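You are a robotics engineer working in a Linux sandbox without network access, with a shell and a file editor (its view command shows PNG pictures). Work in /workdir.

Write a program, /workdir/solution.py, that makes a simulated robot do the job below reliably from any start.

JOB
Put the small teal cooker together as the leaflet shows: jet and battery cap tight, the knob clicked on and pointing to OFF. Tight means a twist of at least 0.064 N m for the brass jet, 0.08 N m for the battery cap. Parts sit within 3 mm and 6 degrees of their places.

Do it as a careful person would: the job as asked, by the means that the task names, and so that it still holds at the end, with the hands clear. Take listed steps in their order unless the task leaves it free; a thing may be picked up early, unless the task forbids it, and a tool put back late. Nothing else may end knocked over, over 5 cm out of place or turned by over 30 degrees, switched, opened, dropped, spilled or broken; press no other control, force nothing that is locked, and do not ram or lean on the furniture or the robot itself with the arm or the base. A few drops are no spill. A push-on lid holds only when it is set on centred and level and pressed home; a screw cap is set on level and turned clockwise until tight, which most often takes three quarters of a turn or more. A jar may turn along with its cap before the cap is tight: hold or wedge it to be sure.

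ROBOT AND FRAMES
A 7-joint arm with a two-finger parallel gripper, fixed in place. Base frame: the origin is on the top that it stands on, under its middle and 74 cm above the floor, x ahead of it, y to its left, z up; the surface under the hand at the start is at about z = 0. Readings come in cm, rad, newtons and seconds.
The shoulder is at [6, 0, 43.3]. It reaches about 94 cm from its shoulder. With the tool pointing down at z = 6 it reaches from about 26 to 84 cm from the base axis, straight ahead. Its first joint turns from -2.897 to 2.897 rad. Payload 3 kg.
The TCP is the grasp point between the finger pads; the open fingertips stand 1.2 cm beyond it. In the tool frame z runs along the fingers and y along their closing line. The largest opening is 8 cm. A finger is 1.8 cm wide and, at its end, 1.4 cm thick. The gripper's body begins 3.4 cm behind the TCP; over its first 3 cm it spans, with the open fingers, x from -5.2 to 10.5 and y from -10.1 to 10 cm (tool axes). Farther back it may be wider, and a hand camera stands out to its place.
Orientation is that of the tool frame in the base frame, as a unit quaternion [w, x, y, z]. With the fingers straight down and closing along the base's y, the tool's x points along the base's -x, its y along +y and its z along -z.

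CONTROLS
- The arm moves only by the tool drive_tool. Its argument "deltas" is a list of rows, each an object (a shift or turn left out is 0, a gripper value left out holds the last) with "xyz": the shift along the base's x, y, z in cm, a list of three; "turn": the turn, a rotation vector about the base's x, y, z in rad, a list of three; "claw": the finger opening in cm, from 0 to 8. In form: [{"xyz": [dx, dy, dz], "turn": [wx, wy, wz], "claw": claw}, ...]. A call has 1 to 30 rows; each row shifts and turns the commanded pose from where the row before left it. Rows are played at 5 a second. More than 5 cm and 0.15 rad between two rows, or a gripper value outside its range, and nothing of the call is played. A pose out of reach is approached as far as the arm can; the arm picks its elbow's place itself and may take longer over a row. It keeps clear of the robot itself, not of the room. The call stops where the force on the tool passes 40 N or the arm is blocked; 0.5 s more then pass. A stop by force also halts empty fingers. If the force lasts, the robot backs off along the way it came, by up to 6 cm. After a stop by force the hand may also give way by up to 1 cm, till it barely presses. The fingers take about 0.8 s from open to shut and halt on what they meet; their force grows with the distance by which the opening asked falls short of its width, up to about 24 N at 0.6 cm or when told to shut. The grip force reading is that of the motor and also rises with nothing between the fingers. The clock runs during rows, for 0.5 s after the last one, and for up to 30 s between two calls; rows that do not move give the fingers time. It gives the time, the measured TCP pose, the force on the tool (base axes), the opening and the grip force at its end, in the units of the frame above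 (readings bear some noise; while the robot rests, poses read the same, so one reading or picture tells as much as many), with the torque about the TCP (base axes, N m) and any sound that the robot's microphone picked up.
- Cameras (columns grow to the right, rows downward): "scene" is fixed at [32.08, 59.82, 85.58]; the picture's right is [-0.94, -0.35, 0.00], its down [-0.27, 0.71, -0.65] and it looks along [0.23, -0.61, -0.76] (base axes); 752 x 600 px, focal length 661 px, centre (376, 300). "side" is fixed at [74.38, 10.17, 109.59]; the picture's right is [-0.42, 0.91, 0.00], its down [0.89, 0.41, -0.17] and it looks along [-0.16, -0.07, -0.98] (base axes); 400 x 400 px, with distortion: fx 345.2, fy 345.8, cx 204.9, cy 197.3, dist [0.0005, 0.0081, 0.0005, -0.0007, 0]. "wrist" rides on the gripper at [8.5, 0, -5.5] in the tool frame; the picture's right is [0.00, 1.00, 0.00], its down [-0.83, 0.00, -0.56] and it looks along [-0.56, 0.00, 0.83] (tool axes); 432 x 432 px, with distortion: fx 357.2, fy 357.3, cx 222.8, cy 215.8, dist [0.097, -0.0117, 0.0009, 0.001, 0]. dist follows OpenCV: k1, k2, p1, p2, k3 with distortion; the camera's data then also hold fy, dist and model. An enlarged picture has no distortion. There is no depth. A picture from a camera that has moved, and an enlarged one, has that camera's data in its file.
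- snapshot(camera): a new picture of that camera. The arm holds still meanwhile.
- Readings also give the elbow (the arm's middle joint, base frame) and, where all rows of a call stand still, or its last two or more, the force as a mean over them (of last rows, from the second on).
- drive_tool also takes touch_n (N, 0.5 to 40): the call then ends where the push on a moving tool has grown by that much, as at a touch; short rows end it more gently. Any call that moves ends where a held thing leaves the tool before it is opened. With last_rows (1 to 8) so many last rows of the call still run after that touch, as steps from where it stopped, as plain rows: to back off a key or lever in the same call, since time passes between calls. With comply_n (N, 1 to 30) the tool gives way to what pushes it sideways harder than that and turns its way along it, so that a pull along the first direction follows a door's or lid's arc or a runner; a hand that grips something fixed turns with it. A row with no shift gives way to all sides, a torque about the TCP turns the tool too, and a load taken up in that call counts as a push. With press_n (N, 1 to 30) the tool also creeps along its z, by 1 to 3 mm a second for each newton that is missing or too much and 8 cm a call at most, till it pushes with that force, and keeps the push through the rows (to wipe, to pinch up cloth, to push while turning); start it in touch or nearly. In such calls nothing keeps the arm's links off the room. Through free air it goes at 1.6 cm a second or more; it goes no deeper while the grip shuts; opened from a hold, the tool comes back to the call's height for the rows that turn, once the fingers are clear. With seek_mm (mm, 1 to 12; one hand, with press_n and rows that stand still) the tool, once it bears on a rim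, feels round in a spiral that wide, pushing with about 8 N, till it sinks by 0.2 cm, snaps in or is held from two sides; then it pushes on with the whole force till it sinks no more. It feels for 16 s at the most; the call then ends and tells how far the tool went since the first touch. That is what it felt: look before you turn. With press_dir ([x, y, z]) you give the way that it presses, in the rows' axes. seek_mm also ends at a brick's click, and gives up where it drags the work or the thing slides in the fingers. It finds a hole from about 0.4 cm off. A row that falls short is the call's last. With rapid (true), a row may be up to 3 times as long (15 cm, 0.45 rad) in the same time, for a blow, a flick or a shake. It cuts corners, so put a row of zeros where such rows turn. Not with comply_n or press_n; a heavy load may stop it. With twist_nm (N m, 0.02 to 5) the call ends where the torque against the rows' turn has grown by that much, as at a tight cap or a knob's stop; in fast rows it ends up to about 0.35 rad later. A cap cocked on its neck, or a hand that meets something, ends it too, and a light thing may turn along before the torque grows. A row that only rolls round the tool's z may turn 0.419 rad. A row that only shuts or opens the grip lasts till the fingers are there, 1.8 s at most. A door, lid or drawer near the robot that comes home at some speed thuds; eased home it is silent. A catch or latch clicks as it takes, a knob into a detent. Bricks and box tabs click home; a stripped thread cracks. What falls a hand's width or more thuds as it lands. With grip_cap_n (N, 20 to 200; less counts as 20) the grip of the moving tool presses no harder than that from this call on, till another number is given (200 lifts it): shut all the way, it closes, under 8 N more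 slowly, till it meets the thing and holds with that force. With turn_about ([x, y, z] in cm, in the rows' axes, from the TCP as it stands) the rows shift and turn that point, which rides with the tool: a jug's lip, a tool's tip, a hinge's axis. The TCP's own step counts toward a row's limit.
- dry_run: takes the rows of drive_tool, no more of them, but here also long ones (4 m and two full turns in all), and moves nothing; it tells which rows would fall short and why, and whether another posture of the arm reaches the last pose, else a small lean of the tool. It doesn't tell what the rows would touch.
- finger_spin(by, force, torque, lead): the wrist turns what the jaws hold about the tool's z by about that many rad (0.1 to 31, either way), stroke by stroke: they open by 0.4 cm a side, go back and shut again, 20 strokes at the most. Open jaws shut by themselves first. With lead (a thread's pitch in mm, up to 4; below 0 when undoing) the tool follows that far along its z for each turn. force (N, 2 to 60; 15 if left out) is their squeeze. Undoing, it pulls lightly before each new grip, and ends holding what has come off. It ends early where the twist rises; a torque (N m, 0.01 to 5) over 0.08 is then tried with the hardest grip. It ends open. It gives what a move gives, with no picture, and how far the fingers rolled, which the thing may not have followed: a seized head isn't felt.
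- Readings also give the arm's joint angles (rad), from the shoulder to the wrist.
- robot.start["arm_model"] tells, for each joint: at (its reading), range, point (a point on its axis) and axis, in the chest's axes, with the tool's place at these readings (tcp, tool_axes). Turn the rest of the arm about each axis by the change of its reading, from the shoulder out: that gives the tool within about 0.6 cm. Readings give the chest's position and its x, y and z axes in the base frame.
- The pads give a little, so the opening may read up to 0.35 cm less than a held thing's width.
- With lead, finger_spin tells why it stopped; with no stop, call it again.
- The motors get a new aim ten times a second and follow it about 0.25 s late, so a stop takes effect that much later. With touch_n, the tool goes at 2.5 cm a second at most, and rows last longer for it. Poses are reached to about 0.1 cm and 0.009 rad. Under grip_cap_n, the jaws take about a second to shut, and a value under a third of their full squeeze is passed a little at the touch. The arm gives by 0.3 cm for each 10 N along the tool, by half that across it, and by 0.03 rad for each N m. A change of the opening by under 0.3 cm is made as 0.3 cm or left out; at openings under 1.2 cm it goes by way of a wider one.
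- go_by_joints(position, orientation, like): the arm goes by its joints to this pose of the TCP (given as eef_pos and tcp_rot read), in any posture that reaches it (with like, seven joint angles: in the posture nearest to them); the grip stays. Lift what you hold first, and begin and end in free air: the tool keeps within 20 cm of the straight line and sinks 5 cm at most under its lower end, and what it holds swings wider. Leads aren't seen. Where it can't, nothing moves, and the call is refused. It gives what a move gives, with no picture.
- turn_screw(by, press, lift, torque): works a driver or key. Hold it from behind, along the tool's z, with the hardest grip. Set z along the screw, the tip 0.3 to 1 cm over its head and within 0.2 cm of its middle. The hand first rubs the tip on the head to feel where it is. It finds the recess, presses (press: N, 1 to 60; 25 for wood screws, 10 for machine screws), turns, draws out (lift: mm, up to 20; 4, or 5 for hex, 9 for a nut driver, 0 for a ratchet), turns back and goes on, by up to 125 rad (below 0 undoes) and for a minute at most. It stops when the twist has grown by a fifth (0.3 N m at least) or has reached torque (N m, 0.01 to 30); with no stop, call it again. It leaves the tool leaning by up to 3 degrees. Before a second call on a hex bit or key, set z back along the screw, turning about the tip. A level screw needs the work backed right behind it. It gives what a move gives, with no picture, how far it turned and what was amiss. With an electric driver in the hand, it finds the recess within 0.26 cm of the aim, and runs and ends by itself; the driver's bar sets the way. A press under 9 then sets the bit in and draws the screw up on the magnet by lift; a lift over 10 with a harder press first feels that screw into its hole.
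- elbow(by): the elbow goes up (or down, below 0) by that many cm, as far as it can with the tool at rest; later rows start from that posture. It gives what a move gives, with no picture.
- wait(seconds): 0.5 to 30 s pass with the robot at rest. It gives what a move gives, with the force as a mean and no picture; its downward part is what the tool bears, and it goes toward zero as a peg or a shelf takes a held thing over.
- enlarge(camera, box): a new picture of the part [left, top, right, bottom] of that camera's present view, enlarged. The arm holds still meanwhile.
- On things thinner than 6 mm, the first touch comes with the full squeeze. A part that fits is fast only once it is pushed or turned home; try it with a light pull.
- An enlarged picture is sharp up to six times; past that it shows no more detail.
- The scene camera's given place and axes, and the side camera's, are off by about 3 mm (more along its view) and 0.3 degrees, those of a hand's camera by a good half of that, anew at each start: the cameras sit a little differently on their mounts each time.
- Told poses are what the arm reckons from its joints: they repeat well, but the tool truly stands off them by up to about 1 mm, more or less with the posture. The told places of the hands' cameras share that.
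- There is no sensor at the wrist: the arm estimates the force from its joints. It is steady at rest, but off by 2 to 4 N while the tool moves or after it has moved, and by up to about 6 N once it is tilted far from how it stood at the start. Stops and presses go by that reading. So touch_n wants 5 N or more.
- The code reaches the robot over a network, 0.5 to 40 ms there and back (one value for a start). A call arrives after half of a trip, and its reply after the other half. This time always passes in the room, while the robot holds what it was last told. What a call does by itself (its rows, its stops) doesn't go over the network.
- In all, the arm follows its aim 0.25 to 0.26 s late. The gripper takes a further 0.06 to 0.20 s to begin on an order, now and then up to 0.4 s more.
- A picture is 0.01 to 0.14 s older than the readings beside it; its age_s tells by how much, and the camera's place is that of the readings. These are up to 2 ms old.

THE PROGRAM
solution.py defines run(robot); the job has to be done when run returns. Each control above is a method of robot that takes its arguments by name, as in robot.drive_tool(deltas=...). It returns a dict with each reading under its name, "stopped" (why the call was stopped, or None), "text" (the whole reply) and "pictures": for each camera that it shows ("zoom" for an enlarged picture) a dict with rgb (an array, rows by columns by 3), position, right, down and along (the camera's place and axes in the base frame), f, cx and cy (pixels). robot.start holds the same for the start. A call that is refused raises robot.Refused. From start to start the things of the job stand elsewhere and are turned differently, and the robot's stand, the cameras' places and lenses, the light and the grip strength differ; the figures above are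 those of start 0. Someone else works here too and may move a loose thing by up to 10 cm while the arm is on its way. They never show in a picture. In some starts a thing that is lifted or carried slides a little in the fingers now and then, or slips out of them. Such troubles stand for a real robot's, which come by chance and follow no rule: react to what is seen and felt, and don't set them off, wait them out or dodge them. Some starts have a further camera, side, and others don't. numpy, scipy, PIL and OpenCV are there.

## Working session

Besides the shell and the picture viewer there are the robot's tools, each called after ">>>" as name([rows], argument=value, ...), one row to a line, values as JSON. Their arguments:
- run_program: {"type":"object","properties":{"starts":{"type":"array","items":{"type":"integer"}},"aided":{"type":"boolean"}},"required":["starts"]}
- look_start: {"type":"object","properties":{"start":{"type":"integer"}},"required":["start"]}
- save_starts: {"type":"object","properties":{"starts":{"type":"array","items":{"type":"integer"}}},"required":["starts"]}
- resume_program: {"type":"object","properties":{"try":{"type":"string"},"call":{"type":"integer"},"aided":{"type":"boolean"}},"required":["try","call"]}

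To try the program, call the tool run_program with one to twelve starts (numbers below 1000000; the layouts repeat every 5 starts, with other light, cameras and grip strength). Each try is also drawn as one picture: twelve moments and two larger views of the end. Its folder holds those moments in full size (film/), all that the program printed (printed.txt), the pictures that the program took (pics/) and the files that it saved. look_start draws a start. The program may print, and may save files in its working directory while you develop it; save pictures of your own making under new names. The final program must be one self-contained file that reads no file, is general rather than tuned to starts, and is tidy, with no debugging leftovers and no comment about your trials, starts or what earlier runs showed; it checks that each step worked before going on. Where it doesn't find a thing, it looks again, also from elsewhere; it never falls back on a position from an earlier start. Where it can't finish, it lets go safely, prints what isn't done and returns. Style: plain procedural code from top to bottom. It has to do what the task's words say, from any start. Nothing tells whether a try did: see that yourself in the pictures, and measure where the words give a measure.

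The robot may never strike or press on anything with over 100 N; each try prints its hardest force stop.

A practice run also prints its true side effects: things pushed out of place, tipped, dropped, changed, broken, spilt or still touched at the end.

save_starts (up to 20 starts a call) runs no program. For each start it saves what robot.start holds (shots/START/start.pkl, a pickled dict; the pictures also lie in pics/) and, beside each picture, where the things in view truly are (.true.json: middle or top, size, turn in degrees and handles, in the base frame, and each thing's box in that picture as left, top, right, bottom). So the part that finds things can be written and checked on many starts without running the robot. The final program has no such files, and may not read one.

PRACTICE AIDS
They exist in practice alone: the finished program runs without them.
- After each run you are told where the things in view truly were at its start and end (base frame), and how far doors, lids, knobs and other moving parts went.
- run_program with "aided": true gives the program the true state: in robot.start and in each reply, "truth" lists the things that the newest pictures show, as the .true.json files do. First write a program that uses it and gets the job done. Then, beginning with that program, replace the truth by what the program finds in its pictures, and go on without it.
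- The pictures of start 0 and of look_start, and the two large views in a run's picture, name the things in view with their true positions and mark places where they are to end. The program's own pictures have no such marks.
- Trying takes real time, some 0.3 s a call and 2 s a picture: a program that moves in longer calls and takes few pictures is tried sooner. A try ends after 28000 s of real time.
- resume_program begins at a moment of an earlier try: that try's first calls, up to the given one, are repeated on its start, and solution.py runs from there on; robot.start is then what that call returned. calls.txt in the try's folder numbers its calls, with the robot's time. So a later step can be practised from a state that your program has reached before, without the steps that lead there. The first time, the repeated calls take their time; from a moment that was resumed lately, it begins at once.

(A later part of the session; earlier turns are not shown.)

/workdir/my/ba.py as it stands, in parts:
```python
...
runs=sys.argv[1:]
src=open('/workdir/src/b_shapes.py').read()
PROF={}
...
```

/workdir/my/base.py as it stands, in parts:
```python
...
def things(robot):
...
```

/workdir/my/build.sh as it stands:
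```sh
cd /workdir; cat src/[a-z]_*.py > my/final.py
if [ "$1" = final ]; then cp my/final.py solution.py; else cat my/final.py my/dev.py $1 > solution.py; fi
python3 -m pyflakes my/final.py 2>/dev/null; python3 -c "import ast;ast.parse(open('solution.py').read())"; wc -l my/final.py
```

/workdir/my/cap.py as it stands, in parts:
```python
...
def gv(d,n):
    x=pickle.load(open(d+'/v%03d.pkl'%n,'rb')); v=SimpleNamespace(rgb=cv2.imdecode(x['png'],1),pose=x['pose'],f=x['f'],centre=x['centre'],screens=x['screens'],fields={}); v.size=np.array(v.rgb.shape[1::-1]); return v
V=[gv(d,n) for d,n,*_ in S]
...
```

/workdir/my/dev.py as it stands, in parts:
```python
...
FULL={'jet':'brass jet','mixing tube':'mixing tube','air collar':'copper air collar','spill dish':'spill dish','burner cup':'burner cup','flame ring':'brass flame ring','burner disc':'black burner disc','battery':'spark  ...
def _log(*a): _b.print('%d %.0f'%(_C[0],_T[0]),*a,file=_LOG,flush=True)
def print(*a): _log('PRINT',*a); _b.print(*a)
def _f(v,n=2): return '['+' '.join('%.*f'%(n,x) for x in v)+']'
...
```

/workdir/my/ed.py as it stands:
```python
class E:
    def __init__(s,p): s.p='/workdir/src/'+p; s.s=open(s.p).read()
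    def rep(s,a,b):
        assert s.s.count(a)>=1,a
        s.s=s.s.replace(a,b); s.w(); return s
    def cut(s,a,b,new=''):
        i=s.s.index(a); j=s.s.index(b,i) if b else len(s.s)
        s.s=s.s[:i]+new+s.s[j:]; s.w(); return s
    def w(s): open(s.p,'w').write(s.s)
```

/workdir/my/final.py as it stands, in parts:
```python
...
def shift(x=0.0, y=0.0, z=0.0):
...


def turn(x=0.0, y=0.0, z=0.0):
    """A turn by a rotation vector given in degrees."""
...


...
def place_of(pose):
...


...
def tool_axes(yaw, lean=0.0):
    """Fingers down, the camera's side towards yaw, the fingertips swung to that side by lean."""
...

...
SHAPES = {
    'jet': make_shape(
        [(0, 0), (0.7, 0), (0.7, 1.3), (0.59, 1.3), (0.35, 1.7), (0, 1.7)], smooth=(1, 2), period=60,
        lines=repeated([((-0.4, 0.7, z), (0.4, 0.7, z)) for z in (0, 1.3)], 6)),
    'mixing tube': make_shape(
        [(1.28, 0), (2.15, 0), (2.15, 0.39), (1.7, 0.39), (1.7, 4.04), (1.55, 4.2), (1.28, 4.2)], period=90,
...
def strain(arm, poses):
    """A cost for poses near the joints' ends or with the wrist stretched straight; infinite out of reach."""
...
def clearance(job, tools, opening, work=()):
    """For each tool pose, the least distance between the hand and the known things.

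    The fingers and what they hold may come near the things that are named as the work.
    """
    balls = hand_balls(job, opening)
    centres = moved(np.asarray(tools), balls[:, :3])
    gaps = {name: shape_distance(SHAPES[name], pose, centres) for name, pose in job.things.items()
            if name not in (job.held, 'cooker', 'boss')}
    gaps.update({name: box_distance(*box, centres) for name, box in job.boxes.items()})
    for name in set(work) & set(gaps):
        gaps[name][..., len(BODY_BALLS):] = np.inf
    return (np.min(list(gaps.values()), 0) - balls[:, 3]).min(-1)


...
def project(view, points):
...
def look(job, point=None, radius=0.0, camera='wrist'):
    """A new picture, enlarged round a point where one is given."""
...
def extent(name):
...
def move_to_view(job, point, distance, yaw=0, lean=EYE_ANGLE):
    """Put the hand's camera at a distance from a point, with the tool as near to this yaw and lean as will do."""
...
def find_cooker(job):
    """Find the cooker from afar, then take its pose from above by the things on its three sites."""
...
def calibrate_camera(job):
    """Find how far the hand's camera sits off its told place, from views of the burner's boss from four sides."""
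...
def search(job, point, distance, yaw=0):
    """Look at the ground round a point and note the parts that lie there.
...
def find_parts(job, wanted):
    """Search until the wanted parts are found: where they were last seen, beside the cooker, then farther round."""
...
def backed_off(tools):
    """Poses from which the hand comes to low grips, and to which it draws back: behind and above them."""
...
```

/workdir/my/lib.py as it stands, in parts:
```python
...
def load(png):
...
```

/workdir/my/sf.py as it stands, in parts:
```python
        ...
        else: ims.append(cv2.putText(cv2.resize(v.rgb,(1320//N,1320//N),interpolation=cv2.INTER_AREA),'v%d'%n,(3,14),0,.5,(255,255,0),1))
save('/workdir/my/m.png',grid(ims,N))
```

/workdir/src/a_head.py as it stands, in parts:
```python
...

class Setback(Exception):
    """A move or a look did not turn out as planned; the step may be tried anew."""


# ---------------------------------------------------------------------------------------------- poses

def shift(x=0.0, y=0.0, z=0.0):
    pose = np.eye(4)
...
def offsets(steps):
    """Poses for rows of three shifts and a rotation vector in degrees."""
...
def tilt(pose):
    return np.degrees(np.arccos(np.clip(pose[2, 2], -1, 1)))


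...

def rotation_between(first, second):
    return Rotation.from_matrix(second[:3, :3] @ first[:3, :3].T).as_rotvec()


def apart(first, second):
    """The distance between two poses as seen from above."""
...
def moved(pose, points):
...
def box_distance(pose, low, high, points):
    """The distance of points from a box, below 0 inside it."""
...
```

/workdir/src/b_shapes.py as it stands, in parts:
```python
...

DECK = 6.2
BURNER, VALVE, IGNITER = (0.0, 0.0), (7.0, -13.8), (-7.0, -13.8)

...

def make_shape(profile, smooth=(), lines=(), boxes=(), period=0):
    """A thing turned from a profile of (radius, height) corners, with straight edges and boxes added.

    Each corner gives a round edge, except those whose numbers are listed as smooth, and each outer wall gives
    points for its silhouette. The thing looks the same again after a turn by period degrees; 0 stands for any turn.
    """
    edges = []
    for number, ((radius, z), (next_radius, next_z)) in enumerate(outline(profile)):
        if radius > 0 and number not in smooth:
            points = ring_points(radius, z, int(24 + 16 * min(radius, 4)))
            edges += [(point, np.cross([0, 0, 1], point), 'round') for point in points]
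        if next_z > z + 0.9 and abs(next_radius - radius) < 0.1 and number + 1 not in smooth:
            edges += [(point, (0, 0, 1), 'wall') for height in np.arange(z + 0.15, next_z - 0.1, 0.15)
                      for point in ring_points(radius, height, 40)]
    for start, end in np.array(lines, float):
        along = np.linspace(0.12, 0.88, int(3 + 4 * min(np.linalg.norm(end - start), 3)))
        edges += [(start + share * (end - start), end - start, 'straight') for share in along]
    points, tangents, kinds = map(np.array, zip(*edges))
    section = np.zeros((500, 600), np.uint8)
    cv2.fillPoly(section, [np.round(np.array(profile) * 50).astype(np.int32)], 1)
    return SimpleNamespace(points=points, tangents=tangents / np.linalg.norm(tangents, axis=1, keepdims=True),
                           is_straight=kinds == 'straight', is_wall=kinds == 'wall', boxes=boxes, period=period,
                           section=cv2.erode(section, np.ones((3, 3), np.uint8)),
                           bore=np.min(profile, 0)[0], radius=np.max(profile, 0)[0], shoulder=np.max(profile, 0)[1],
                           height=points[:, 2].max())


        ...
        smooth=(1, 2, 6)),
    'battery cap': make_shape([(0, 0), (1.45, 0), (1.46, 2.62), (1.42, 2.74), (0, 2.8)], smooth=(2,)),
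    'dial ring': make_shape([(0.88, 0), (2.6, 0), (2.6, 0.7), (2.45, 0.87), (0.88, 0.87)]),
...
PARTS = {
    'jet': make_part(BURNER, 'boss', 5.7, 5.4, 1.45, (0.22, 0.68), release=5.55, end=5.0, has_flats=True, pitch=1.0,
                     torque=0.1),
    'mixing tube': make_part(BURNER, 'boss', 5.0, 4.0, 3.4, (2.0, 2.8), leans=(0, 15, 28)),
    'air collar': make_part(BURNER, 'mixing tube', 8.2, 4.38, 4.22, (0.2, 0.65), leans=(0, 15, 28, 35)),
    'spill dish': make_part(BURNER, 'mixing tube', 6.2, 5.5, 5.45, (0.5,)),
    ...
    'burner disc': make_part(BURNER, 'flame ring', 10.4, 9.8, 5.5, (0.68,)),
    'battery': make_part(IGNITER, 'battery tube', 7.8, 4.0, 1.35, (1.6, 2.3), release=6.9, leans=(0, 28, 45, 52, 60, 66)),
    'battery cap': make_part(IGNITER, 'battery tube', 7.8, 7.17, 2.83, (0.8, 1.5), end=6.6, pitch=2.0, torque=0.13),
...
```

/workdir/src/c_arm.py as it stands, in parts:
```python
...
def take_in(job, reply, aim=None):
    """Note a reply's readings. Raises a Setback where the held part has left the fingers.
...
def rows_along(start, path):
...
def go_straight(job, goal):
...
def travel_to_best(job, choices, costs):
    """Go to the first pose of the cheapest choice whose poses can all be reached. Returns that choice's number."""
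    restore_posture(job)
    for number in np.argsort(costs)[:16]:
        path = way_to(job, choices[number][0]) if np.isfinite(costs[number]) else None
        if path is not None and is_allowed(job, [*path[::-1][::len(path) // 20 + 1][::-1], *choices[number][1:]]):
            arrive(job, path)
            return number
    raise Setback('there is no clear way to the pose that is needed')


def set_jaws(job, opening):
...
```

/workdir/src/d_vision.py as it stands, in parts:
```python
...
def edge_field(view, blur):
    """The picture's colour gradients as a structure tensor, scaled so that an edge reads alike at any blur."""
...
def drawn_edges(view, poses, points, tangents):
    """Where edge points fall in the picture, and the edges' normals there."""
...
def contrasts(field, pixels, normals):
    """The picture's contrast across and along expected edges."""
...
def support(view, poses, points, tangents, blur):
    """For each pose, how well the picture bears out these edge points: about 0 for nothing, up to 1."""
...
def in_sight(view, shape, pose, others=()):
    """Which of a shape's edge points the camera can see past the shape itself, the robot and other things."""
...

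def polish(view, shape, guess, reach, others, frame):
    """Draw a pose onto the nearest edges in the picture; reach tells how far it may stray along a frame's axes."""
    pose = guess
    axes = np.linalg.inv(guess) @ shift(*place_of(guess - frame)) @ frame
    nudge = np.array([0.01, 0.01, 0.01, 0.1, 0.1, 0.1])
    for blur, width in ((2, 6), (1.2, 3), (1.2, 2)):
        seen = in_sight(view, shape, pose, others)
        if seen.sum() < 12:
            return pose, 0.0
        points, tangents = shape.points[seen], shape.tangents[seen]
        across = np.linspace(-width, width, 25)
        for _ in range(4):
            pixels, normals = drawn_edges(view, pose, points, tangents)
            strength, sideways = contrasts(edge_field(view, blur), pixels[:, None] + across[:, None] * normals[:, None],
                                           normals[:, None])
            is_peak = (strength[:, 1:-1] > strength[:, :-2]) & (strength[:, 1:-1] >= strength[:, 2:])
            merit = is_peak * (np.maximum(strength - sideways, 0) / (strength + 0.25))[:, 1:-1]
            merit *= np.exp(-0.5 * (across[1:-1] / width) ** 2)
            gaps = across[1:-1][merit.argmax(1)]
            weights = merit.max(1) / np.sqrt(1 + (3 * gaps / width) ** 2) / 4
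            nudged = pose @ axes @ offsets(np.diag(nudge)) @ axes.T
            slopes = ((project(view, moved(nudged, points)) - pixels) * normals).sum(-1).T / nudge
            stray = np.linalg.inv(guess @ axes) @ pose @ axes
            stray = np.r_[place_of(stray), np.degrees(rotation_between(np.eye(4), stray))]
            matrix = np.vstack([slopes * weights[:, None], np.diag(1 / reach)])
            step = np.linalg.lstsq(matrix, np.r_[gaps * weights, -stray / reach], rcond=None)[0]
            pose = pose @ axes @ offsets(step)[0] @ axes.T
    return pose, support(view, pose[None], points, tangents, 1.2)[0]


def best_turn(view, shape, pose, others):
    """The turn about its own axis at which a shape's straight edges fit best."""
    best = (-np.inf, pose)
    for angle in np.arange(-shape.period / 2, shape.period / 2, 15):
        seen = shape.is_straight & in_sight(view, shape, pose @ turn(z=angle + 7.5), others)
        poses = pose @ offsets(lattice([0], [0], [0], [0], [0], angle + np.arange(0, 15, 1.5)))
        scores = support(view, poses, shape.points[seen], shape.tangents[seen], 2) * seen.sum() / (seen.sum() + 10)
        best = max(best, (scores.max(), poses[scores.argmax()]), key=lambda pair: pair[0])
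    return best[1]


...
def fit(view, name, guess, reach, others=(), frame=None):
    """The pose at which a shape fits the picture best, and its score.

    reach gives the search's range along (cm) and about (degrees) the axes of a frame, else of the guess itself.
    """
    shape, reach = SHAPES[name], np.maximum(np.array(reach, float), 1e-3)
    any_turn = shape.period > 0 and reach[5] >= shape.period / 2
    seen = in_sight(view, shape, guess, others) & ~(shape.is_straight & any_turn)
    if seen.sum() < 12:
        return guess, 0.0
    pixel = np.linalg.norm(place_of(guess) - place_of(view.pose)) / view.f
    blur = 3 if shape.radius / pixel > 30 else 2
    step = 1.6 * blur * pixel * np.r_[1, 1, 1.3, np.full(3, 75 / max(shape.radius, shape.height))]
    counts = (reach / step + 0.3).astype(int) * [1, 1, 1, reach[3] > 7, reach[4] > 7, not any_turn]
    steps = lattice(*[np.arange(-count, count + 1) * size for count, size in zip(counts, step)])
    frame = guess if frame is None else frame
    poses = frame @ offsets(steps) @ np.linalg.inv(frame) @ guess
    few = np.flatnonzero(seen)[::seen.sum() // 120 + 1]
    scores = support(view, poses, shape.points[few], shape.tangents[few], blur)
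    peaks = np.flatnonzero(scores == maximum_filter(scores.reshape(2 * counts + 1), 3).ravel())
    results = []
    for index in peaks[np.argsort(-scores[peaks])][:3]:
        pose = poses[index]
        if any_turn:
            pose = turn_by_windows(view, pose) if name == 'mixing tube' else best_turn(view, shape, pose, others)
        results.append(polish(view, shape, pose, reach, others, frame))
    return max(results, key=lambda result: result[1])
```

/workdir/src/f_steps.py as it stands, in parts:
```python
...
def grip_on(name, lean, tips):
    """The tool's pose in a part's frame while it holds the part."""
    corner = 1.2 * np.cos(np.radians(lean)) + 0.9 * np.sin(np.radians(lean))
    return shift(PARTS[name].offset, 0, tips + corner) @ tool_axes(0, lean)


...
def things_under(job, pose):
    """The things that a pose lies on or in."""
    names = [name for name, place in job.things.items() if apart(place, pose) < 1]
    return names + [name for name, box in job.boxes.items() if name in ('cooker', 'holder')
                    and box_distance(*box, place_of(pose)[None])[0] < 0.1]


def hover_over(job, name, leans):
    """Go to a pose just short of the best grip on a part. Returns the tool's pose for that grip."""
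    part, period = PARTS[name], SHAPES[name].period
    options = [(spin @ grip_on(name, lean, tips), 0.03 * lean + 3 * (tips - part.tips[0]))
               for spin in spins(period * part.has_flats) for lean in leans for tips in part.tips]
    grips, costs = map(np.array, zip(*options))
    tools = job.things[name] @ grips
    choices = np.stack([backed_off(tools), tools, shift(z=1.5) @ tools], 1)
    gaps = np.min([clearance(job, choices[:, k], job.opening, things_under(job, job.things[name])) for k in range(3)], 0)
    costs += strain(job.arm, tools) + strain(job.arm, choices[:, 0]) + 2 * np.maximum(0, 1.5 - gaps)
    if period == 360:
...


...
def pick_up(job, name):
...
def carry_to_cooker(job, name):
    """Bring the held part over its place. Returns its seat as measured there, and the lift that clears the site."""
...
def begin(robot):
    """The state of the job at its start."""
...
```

```bash
cd /workdir && cat > my/e.py <<'E'
from ed import E
E('c_arm.py').rep("""    for name in set(work) & set(gaps):""","""    gaps['column'] = np.maximum(np.linalg.norm((centres - job.arm.points[0])[..., :2], axis=-1) - 10.5, 10 - centres[..., 2])
    for name in set(work) & set(gaps):""")
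E
(cd my && python3 e.py) && sh my/build.sh final >/dev/null && cat > my/t1.py <<'E'
import pickle,numpy as np,sys
sys.path.insert(0,'/workdir/my')
from final import *
for s in (1,3):
    L,job=pickle.load(open(f'runs/029_start{s}/dry.pkl','rb')); job=SimpleNamespace(**job)
    B=shift(*place_of(job.things['battery'])); print(job.arm.low,job.arm.high)
    out=[]
    for tips in (1.6,2.4,3.4):
        for lean in (-55,-45,-35,-25,0,28,45,52,60,66):
            T=np.array([B@turn(z=y)@shift(0,0,tips+1.2*np.cos(np.radians(lean))+.9*abs(np.sin(np.radians(lean))))@tool_axes(0,lean) for y in range(0,360,10)])
            ch=[backed_off(T),T,shift(z=1.45)@T]
            g=np.min([clearance(job,c,2.55,['battery']) for c in ch],0); st=np.max([strain(job.arm,c) for c in ch],0)
            o=['%d:%.1f/%.1f'%(10*k,g[k],st[k]) for k in range(36) if g[k]>-.2 and np.isfinite(st[k])]
            if o: print(s,tips,lean,*o)
E
python3 my/t1.py
```

```text
[-2.86234 -1.72788 -2.86234  0.10472 -2.86234 -0.57596 -3.64774] [2.86234 1.72788 2.86234 3.03687 2.86234 3.12414 2.07694]
1 1.6 -55 20:0.9/0.5 340:0.4/0.4
1 1.6 -45 10:0.0/1.0 20:0.1/1.0 340:0.7/1.0
1 1.6 60 150:0.0/0.0 210:-0.1/0.1
1 2.4 -55 10:0.0/0.5 20:0.9/0.6 340:0.9/0.5 350:0.0/0.5
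1 2.4 -45 10:0.1/1.1 20:0.1/1.1 340:0.7/1.1
1 2.4 60 150:0.0/0.0 210:-0.1/0.1
1 2.4 66 150:0.0/0.0 210:-0.0/0.1
1 3.4 -55 10:0.3/0.6 20:0.4/0.7 340:0.7/0.6 350:0.1/0.6
1 3.4 -45 0:-0.1/1.2 10:0.3/1.2 20:0.1/1.2 340:0.7/1.2 350:0.2/1.2
1 3.4 60 150:0.0/0.0 210:-0.1/0.2
1 3.4 66 150:0.1/0.0 210:-0.0/0.1
[-2.86234 -1.72788 -2.86234  0.10472 -2.86234 -0.57596 -3.64774] [2.86234 1.72788 2.86234 3.03687 2.86234 3.12414 2.07694]
3 1.6 45 180:0.2/0.5 190:0.0/0.4
3 1.6 52 170:0.2/0.2 180:0.2/0.2 190:0.2/0.1
3 1.6 60 190:0.2/0.1
3 2.4 45 180:-0.2/0.6
3 2.4 52 180:-0.1/0.2
3 2.4 60 180:0.0/0.1
3 2.4 66 190:-0.2/0.1
```

```bash
cd /workdir && for f in $(grep -l "slipped" runs/*/log.txt | grep -v 028_); do echo $f; grep -B3 "PRINT Setback: the .* slipped" $f | cut -c1-150; done 2>&1 | head -60; ls runs | wc -l; cat runs/027_start4/printed.txt | head -20
```

```text
runs/024_start12/log.txt
128 240 . drive_tool 4  [27.55 5.03 7.53] F [2.5 0.2 -1.1] op 5.43 J [-0.01 0.47 0.10 2.72 0.31 0.64 0.04]  
128 240 > set_down spill dish
130 242 . drive_tool 10  [35.00 2.11 11.96] F [1.2 0.3 0.7] op 0.0 J [-0.05 0.39 0.03 2.56 0.21 0.89 0.04]  STOP stopped in row 5: the held thing left
130 242 PRINT Setback: the spill dish slipped out of the fingers.
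runs/024_start2/log.txt
342 570 FIT v101 reach_for |pot rest| s 0.54 [65.84 -30.99 1.00] yaw 135.7 tilt 0.0 d [-0.11 0.04 0.00] t 0.1 TRUE err [-0.06 -0.09 -0.00] tilt 0 yaw 
343 571 . drive_tool 2  [62.04 -27.35 7.33] F [-2.2 1.3 0.5] op 0.59 J [-0.28 0.84 -0.17 1.84 0.27 0.48 0.15]  
344 572 . drive_tool 4  [62.12 -27.40 11.89] F [1.1 1.0 -0.6] op 0.0 J [-0.26 0.74 -0.19 1.89 0.25 0.54 0.16]  STOP stopped in row 4: the held thing l
344 572 PRINT Setback: the pot rest slipped out of the fingers.
runs/027_start4/log.txt
200 331 . drive_tool 4  [42.55 -6.14 7.74] F [2.7 0.6 -1.6] op 5.48 J [-0.11 0.54 -0.04 2.40 0.05 0.69 -0.03]  
200 331 > set_down burner disc
202 334 . drive_tool 15  [38.62 -30.75 15.03] F [1.4 2.1 0.3] op 0.0 J [-0.46 0.49 -0.29 2.19 0.17 0.98 -0.13]  STOP stopped in row 10: the held thing
202 334 PRINT Setback: the burner disc slipped out of the fingers.
--
237 369 . drive_tool 2  [18.28 -1.97 4.53] F [2.0 3.0 0.7] op 1.33 J [-0.29 0.65 -0.00 2.76 0.32 0.64 -0.11]  
238 370 . drive_tool 3  [18.28 -1.96 5.98] F [0.9 3.2 -1.5] op 1.33 J [-0.28 0.59 -0.01 2.79 0.31 0.67 -0.10]  
239 372 . drive_tool 4  [21.64 -3.93 9.05] F [0.1 2.4 -0.1] op 0.0 J [-0.26 0.47 -0.07 2.75 0.24 0.83 -0.07]  STOP stopped in row 4: the held thing le
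239 372 PRINT Setback: the battery slipped out of the fingers.
runs/027_start8/log.txt
131 250 FIT v49 reach_for |spill dish| s 0.56 [26.81 5.92 1.00] yaw -0.0 tilt 0.0 d [-0.00 -0.02 0.00] t 0.1 TRUE err [-0.09 0.02 0.00] tilt 0 yaw 134
132 252 . drive_tool 2  [26.79 5.99 3.03] F [1.6 1.5 2.7] op 5.44 J [0.52 0.61 -0.18 2.77 -0.64 0.23 0.12]  
133 254 . drive_tool 4  [26.80 6.01 7.52] F [0.0 0.4 -0.1] op 2.31 J [0.46 0.41 -0.13 2.85 -0.58 0.36 0.05]  STOP stopped in row 4: the held thing lef
133 254 PRINT Setback: the spill dish slipped out of the fingers.
56
Setback: the burner disc slipped out of the fingers.
Setback: the battery slipped out of the fingers.
The cooker is put together.
```

```bash
cd /workdir && cat my/x6.py; python3 - <<'E'
import json,glob,numpy as np
for s in range(5):
    T={}
    for f in glob.glob(f'shots/{s}/pics/*.true.json'):
        d=json.load(open(f)); d=d if isinstance(d,list) else d.get('things',d)
        for t in d: T[t['name']]=t
    c=T['small teal cooker']; y=np.radians(c['yaw']); R=np.array([[np.cos(y),np.sin(y)],[-np.sin(y),np.cos(y)]])
    print(s,c['centre'][:2],c['yaw'],' '.join('%s(%.0f,%.0f)'%(n.split()[-1][:5],*(R@(np.array(t['centre'][:2])-c['centre'][:2])+[0,-1.85])) for n,t in sorted(T.items()) if n!='small teal cooker'))
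E
```

```text
def _run(robot):
    job=begin(robot); find_cooker(job); calibrate_camera(job); find_parts(job,list(PARTS))
    rng=np.random.default_rng(int(job.mount[0,3]*1e6)%1000)
    class Dropped(Exception): pass
    global arrive
    a0=arrive; armed=[False]
    def arrive(job,path):
        if not(armed[0] and job.held and len(path)>6): return a0(job,path)
        rows=rows_along(job.aim,path[:28]); k=int(rng.integers(1,max(2,int(len(rows)*.7)))); rows[k]['claw']=min(8,PARTS[job.held].width+2.5)
        z=(path[k]@job.grip)[:3,3]; job.held=None; take_in(job,job.robot.drive_tool(deltas=rows[:k+3])); raise Dropped(z)
    for name in ['pot rest','battery cap','battery','knob','dial ring','jet','mixing tube','air collar','burner disc','flame ring','burner cup','spill dish']:
        try:
            armed[0]=False; pick_up(job,name); armed[0]=True; job.done=[]
            PARTS[name].guide='boss'; carry_to_cooker(job,name)
            _b.print('not dropped',name); break
        except Dropped as e:
            armed[0]=False; z=e.args[0]; job.robot.wait(seconds=1.5); go_straight(job,shift(z=10)@job.tool)
            try: move_to_view(job,np.r_[z[:2],3],32)
            except Setback: pass
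            v=look(job); c=_C[0]; t=_TRUTH.get(FULL[name])
            if t[0]==c:
                t=t[1]; _log('DROP',name,'from',_f(z,0),'to',_f(t['centre'],1),'tilt',t['tilt'],'v',v.n); job.things[name]=shift(*t['centre'][:2],t['foot_top_z'][0])@turn(z=t['yaw'])
            else: _log('DROP',name,'from',_f(z,0),'gone','v',v.n); job.things.pop(name,None)
        except Setback as e:
            _log('DROP',name,'setback',e); job.held=None; armed[0]=False; set_jaws(job,8); get_clear(job)
0 [49.9, -8.3] 136.0 cap(38,1) disc(34,-16) rest(-27,4) ring(25,-17) jet(-19,-13) cup(38,-7) ring(-36,-12) leafl(0,28) colla(29,-9) tube(21,-9) knob(-27,-12) batte(38,8) dish(25,4)
1 [28.3, -40.1] 87.0 cap(37,5) disc(33,-13) rest(-28,2) ring(24,-14) jet(-19,-14) cup(37,-4) ring(-36,-15) board(28,-1) colla(28,-6) tube(19,-6) knob(-27,-15) batte(36,11) dish(24,7)
2 [49.1, -7.9] 136.0 cap(37,2) disc(34,-16) rest(-28,3) ring(24,-17) jet(-19,-14) cup(37,-7) ring(-36,-13) board(29,-4) colla(28,-9) tube(20,-9) knob(-28,-14) batte(37,8) dish(24,4)
3 [49.8, -6.2] 140.0 cap(38,-1) disc(31,-17) rest(-29,7) ring(22,-17) jet(-22,-10) cup(36,-9) ring(-38,-9) leafl(3,31) colla(27,-9) tube(19,-9) knob(-30,-9) batte(39,6) dish(25,4)
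4 [28.6, -39.1] 89.0 cap(37,2) disc(33,-15) rest(-28,3) ring(24,-16) jet(-19,-13) cup(37,-7) ring(-36,-14) board(29,-3) colla(28,-8) tube(20,-8) knob(-27,-14) batte(37,9) dish(24,5)
```

```bash
cd /workdir && for r in 027_start8 027_start13; do grep -A12 "GRIP battery yaw" runs/$r/log.txt | cut -c1-170 | head -14; done; grep DROP runs/028_*/log.txt | sed 's/runs.028_start//; s/.log.txt:[0-9]* [0-9]* DROP//' | awk '{print}' | grep -v "tilt 0 " | cut -c1-110
```

```text
241 376 GRIP battery yaw -180 lean 60
242 376 FIT v80 reach_for |battery| s 0.46 [15.25 12.36 1.00] yaw -0.0 tilt 0.0 d [0.16 -0.02 0.00] t 0.1 TRUE err [0.15 -0.04 0.00] tilt 0 yaw 134.0
243 378 . drive_tool 3  [18.26 12.35 6.17] F [-0.7 -0.8 5.1] op 2.55 J [0.16 0.67 0.21 2.63 0.28 0.86 0.09]  
244 380 . drive_tool 9 touch [15.34 12.30 4.45] F [1.5 -0.1 4.1] op 2.55 J [0.17 0.74 0.23 2.67 0.31 0.76 0.08]  
245 380 FIT v81 reach_for |battery| s 0.66 [15.08 12.42 1.00] yaw -0.0 tilt 0.0 d [-0.17 0.06 0.00] t 0.1 TRUE err [-0.02 0.02 0.00] tilt 0 yaw 134.0
246 381 . drive_tool 1 touch [15.12 12.45 4.45] F [1.0 -0.6 3.9] op 2.55 J [0.17 0.74 0.23 2.67 0.32 0.75 0.08]  
247 381 FIT v82 reach_for |battery| s 0.62 [15.07 12.42 1.00] yaw -0.0 tilt 0.0 d [-0.01 -0.01 0.00] t 0.1 TRUE err [-0.03 0.02 0.00] tilt 0 yaw 134.0
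248 382 . drive_tool 2  [15.12 12.44 4.44] F [1.0 -0.7 3.8] op 1.29 J [0.17 0.74 0.23 2.67 0.32 0.75 0.08]  
249 383 . drive_tool 3  [15.13 12.45 5.97] F [-0.7 -1.1 1.3] op 1.29 J [0.17 0.69 0.25 2.70 0.32 0.78 0.08]  
250 386 . drive_tool 4  [19.89 12.42 8.71] F [1.1 -0.3 1.8] op 1.29 J [0.89 0.62 -0.36 2.60 0.69 1.13 -0.22]  
250 386 > set_down battery
252 390 . drive_tool 16  [66.31 1.22 12.15] F [-0.2 1.5 0.5] op 1.29 J [0.41 1.41 -0.49 0.77 -0.05 1.93 -0.62]  
253 390 FIT v83 carry_to_cooker |battery tube| s 0.71 [62.84 -1.68 6.26] yaw 139.8 tilt 0.0 d [-0.00 0.04 0.06] t 0.1 
214 337 GRIP battery yaw 180 lean 52
215 337 FIT v73 reach_for |battery| s 0.56 [15.08 12.45 1.00] yaw -0.0 tilt 0.0 d [-0.00 0.01 0.00] t 0.1 TRUE err [-0.02 0.05 0.00] tilt 0 yaw 134.0
216 338 . drive_tool 3  [17.85 12.52 6.71] F [0.6 -0.6 2.3] op 2.57 J [0.18 0.58 0.25 2.75 0.33 0.70 0.09]  
217 340 . drive_tool 9 touch [15.05 12.49 4.51] F [1.7 -1.2 3.4] op 2.57 J [0.18 0.68 0.27 2.77 0.36 0.58 0.08]  
218 340 FIT v74 reach_for |battery| s 0.68 [15.09 12.47 1.00] yaw -0.0 tilt 0.0 d [0.01 0.02 0.00] t 0.1 TRUE err [-0.01 0.07 0.00] tilt 0 yaw 134.0
219 342 . drive_tool 2  [15.03 12.44 4.51] F [0.5 -1.1 3.3] op 1.33 J [0.18 0.68 0.27 2.77 0.36 0.57 0.07]  
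220 343 . drive_tool 3  [15.03 12.43 5.82] F [0.7 -0.5 0.2] op 1.33 J [0.18 0.63 0.28 2.79 0.37 0.60 0.08]  
221 344 . drive_tool 4  [15.25 12.44 5.96] F [-0.5 -0.7 1.3] op 1.33 J [0.17 0.62 0.28 2.79 0.36 0.61 0.08] out of reach, approached as far as the arm can: row 1 (row 1: 
221 344 PRINT Setback: the arm fell short of a pose.
222 344 . drive_tool 3  [15.24 12.44 5.95] F [-0.4 -0.6 1.3] op 1.33 J [0.17 0.62 0.28 2.79 0.36 0.61 0.08] out of reach, approached as far as the arm can: row 1 (row 1: 
222 344 PRINT Setback: the arm fell short of a pose.
223 345 . drive_tool 3  [15.24 12.44 5.95] F [-0.3 -0.7 1.3] op 1.33 J [0.17 0.62 0.28 2.79 0.36 0.61 0.08] out of reach, approached as far as the arm can: row 1 (row 1: 
223 345 PRINT Setback: the arm fell short of a pose.
0 battery cap from [45 16 10] to [47.0 11.1 1.4] tilt 180 v 30
0 battery setback the battery is not where it was seen
0 jet from [63 -14 10] to [66.4 -14.6 1.8] tilt 82 v 41
0 mixing tube from [45 7 9] to [43.8 7.0 2.6] tilt 16 v 44
0 burner disc from [48 11 10] to [46.6 11.9 2.2] tilt 18 v 50
0 flame ring from [46 13 10] to [43.9 21.4 1.9] tilt 180 v 53
0 burner cup from [39 15 10] to [39.8 16.3 2.8] tilt 25 v 56
1 pot rest from [27 -62 12] to [27.3 -62.1 6.8] tilt 16 v 28
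1 battery setback there is no clear way to the pose that is needed
1 knob from [41 -48 10] to [41.2 -50.7 8.3] tilt 24 v 34
1 mixing tube setback the mixing tube is not where it was seen
1 air collar setback the arm fell short of a pose
1/log.txt:    _log('DROP',name,'setback',e); job.held=None; armed[0]=False; set_jaws(job,8); get_clear(job)
3 battery cap from [45 18 10] to [42.4 19.2 3.0] tilt 50 v 30
3 battery from [51 10 12] to [87.2 19.8 -73.3] tilt 90 v 33
3 knob from [64 -1 11] to [66.0 -1.7 8.3] tilt 26 v 36
3 burner disc from [45 15 13] to [44.9 15.0 2.2] tilt 17 v 51
3 spill dish from [36 2 13] to [33.8 2.5 4.0] tilt 23 v 60
4 battery cap from [32 -6 10] to [29.9 -9.5 2.4] tilt 180 v 31
4 dial ring from [45 -62 11] to [47.6 -63.9 1.0] tilt 12 v 40
4 jet from [32 -49 11] to [30.6 -53.0 0.8] tilt 90 v 43
4 spill dish from [25 -19 13] to [24.8 -18.5 2.9] tilt 13 v 61
```

```bash
cd /workdir && cat > my/t2.py <<'E'
import pickle,numpy as np,sys,re,glob,cv2
sys.path.insert(0,'/workdir/my')
from final import *
tiles=[]
for f in sorted(glob.glob('runs/028_*/log.txt')):
    for l in open(f):
        m=re.search(r'DROP (.*) from .* to \[(.*)\] tilt (\d+) v (\d+)',l)
        if m and int(m[3])>5:
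            c=np.array(m[2].split(),float)
            if c[2]<-5: continue
            d=pickle.load(open(f.replace('log.txt','v%03d.pkl'%int(m[4])),'rb')); rgb=cv2.imdecode(d['png'],1)
            v=SimpleNamespace(pose=d['pose'],f=d['f'],centre=d['centre']); p=project(v,c[None])[0]
            h=int(max(SHAPES[m[1]].radius,2)*1.6*d['f']/30)
            t=cv2.warpAffine(rgb,np.array([[110/h,0,110-p[0]*110/h],[0,110/h,110-p[1]*110/h]]),(220,220),flags=cv2.INTER_CUBIC)
            cv2.putText(t,m[1]+' '+m[3],(2,12),0,.45,(255,0,0),1); tiles.append(t)
while len(tiles)%6: tiles.append(0*tiles[0])
cv2.imwrite('my/m.png',np.vstack([np.hstack(tiles[i:i+6]) for i in range(0,len(tiles),6)])[...,::-1])
E
python3 my/t2.py
```

```text
(no output)
```

View /workdir/my/m.png

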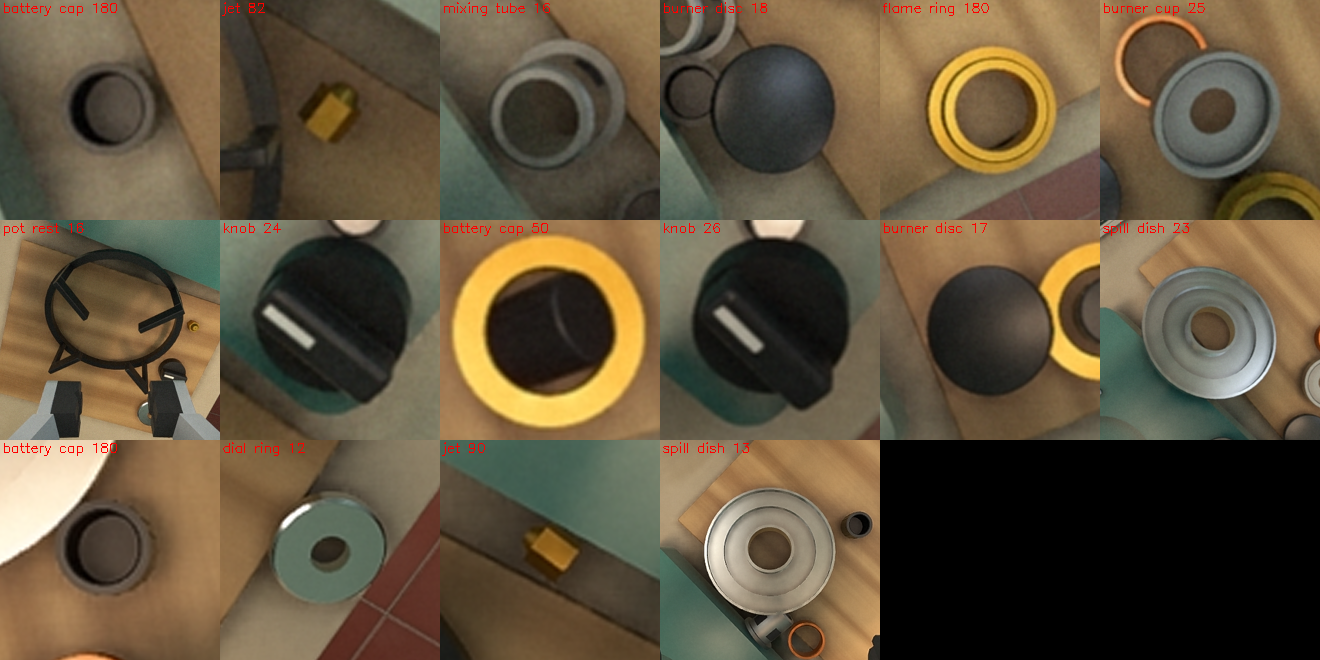

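```bash
cd /workdir && cp -r src src_ctx4
cat > my/e.py <<'E'
from ed import E
E('a_head.py').rep('''class Setback(Exception):
    """A move or a look did not turn out as planned; the step may be tried anew."""
''','''class Setback(Exception):
    """A move or a look did not turn out as planned; the step may be tried anew."""


class NoWay(Setback):
    """None of the poses that would do can be reached without meeting something."""
''').rep('''np.clip(pose[2, 2], -1, 1)''','''np.clip(pose[..., 2, 2], -1, 1)''').rep('''def rotation_between''','''def is_upright(pose):
    return tilt(pose) < 6


def rotation_between''')
b=E('b_shapes.py')
b.rep("DECK = 6.2\n","BOARD, DECK = 1.0, 6.2\n")
b.rep("""make_shape([(0, 0), (1.45, 0), (1.46, 2.62), (1.42, 2.74), (0, 2.8)], smooth=(2,)),""","""make_shape(
        [(1.11, 0), (1.45, 0), (1.46, 2.62), (1.42, 2.74), (0, 2.8), (0, 2.4), (1.11, 2.4)], smooth=(2,)),""")
b.rep("""(1.6, 2.3), release=6.9, leans=(0, 28, 45, 52, 60, 66)),""","""(1.6, 2.3, 3.2), release=6.9,
                         leans=(-45, -30, 0, 28, 45, 52, 60, 66)),""")
c=E('c_arm.py')
c.rep("raise Setback('there is no clear way","raise NoWay('there is no clear way")
d=E('d_vision.py')
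d.cut('def polish','def best_turn','''def pull_of_edges(view, pose, points, tangents, blur, width):
    """For each edge point: its pixel and normal, the gap to the picture's nearest edge, and that edge's weight."""
    across = np.linspace(-width, width, 25)
    pixels, normals = drawn_edges(view, pose, points, tangents)
    strength, sideways = contrasts(edge_field(view, blur), pixels[:, None] + across[:, None] * normals[:, None],
                                   normals[:, None])
    is_peak = (strength[:, 1:-1] > strength[:, :-2]) & (strength[:, 1:-1] >= strength[:, 2:])
    merit = is_peak * (np.maximum(strength - sideways, 0) / (strength + 0.25))[:, 1:-1]
    merit *= np.exp(-0.5 * (across[1:-1] / width) ** 2)
    gaps = across[1:-1][merit.argmax(1)]
    return pixels, normals, gaps, merit.max(1) / np.sqrt(1 + (3 * gaps / width) ** 2) / 4


def polish(views, shape, guess, reach, others, frame):
    """Draw a pose onto the nearest edges in the pictures; reach tells how far it may stray along a frame's axes."""
    pose = guess
    axes = np.linalg.inv(guess) @ shift(*place_of(guess - frame)) @ frame
    nudge = np.array([0.01, 0.01, 0.01, 0.1, 0.1, 0.1])
    for blur, width in ((2, 6), (1.2, 3), (1.2, 2)):
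        sights = [(view, in_sight(view, shape, pose, others)) for view in views]
        if min(seen.sum() for _, seen in sights) < 12:
            return pose, 0.0
        for _ in range(4):
            stray = np.linalg.inv(guess @ axes) @ pose @ axes
            rows, values = [np.diag(1 / reach)], [-np.r_[place_of(stray), np.degrees(rotation_between(np.eye(4), stray))] / reach]
            nudged = pose @ axes @ offsets(np.diag(nudge)) @ axes.T
            for view, seen in sights:
                pixels, normals, gaps, weights = pull_of_edges(view, pose, shape.points[seen], shape.tangents[seen], blur, width)
                slopes = ((project(view, moved(nudged, shape.points[seen])) - pixels) * normals).sum(-1).T / nudge
                rows.append(slopes * weights[:, None])
                values.append(gaps * weights)
            step = np.linalg.lstsq(np.vstack(rows), np.concatenate(values), rcond=None)[0]
            pose = pose @ axes @ offsets(step)[0] @ axes.T
    return pose, np.mean([support(view, pose[None], shape.points[seen], shape.tangents[seen], 1.2) for view, seen in sights])


''')
d.rep("results.append(polish(view, shape","results.append(polish([view], shape")
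E
(cd my && python3 e.py); cat > my/x6.py <<'E'

def _run(robot):
    job=begin(robot); find_cooker(job); calibrate_camera(job); find_parts(job,list(PARTS))
    rng=np.random.default_rng(int(job.mount[0,3]*1e6)%1000)
    class Dropped(Exception): pass
    global arrive
    a0=arrive; armed=[False]
    def arrive(job,path):
        if not(armed[0] and job.held and len(path)>6): return a0(job,path)
        rows=rows_along(job.aim,path[:28]); k=int(rng.integers(1,max(2,int(len(rows)*.55)))); rows[k]['claw']=min(8,PARTS[job.held].width+2.5)
        z=(path[k]@job.grip)[:3,3]; job.held=None; take_in(job,job.robot.drive_tool(deltas=rows[:k+3])); raise Dropped(z)
    names=['pot rest','battery cap','battery','knob','dial ring','jet','mixing tube','air collar','burner disc','flame ring','burner cup','spill dish']
    for name in names[1:3]+list(rng.permutation(names[:1]+names[3:])):
        name=str(name)
        try:
            armed[0]=False
            if name not in job.things: continue
            pick_up(job,name); armed[0]=True; job.done=[]
            PARTS[name].guide='boss'; carry_to_cooker(job,name)
            _b.print('not dropped',name); break
        except Dropped as e:
            armed[0]=False; z=e.args[0]; job.robot.wait(seconds=1.5); go_straight(job,shift(z=10)@job.tool); job.things.pop(name)
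            try:
                move_to_view(job,np.r_[z[:2],1],30)
                v=look(job); c=_C[0]; t=_TRUTH.get(FULL[name])
                if t[0]==c and t[1]['centre'][2]>-1:
                    t=t[1]; m=np.array(t['centre']); truth={n:_TRUTH[FULL[n]][1] for n in PARTS if _TRUTH.get(FULL[n],(0,))[0]==c}
                    look(job,m,1.1*extent(name)+1.5); move_to_view(job,m,13+2*extent(name),70,0); look(job,m,1.1*extent(name)+2)
                    _pk.dump((name,v.n,z,truth),open('drops.pkl','ab'))
                    _log('DROP',name,'from',_f(z,0),'to',_f(t['centre'],1),'tilt',t['tilt'],'v',v.n); job.things[name]=shift(*t['centre'][:2],t['foot_top_z'][0])@turn(z=t['yaw'])
                else: _log('DROP',name,'from',_f(z,0),'gone','v',v.n)
            except Setback as e: _log('DROP',name,'view setback',e)
        except Setback as e:
            _log('DROP',name,'setback',e); job.held=None; armed[0]=False; set_jaws(job,8); go_straight(job,shift(z=6)@job.tool)
E
sed -i 's/corner = 1.2 \* np.cos(np.radians(lean)) + 0.9 \* np.sin(np.radians(lean))/corner = 1.2 * np.cos(np.radians(lean)) + 0.9 * np.sin(np.radians(abs(lean)))/; s/boxes={.plate.: plate}/boxes={'"'plate': plate, 'ground': (np.eye(4), (-999, -999, -99), (999, 999, BOARD))"'}/' src/f_steps.py
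cat > my/e.py <<'E'
from ed import E
E('f_steps.py').rep("""    names = [name for name, place in job.things.items() if apart(place, pose) < 1]
    return names + [name for name, box in job.boxes.items() if name in ('cooker', 'holder')
                    and box_distance(*box, place_of(pose)[None])[0] < 0.1]""","""    names = [name for name, place in job.things.items() if apart(place, pose) < 1]
    return names + ['ground'] + [name for name, box in job.boxes.items() if name in ('cooker', 'holder')
                                 and box_distance(*box, place_of(pose)[None])[0] < 0.1]""").rep("0.03 * lean + 3","0.03 * abs(lean) + 3")
E
(cd my && python3 e.py); sh my/build.sh my/x6.py
```

```text
1232 my/final.py
```

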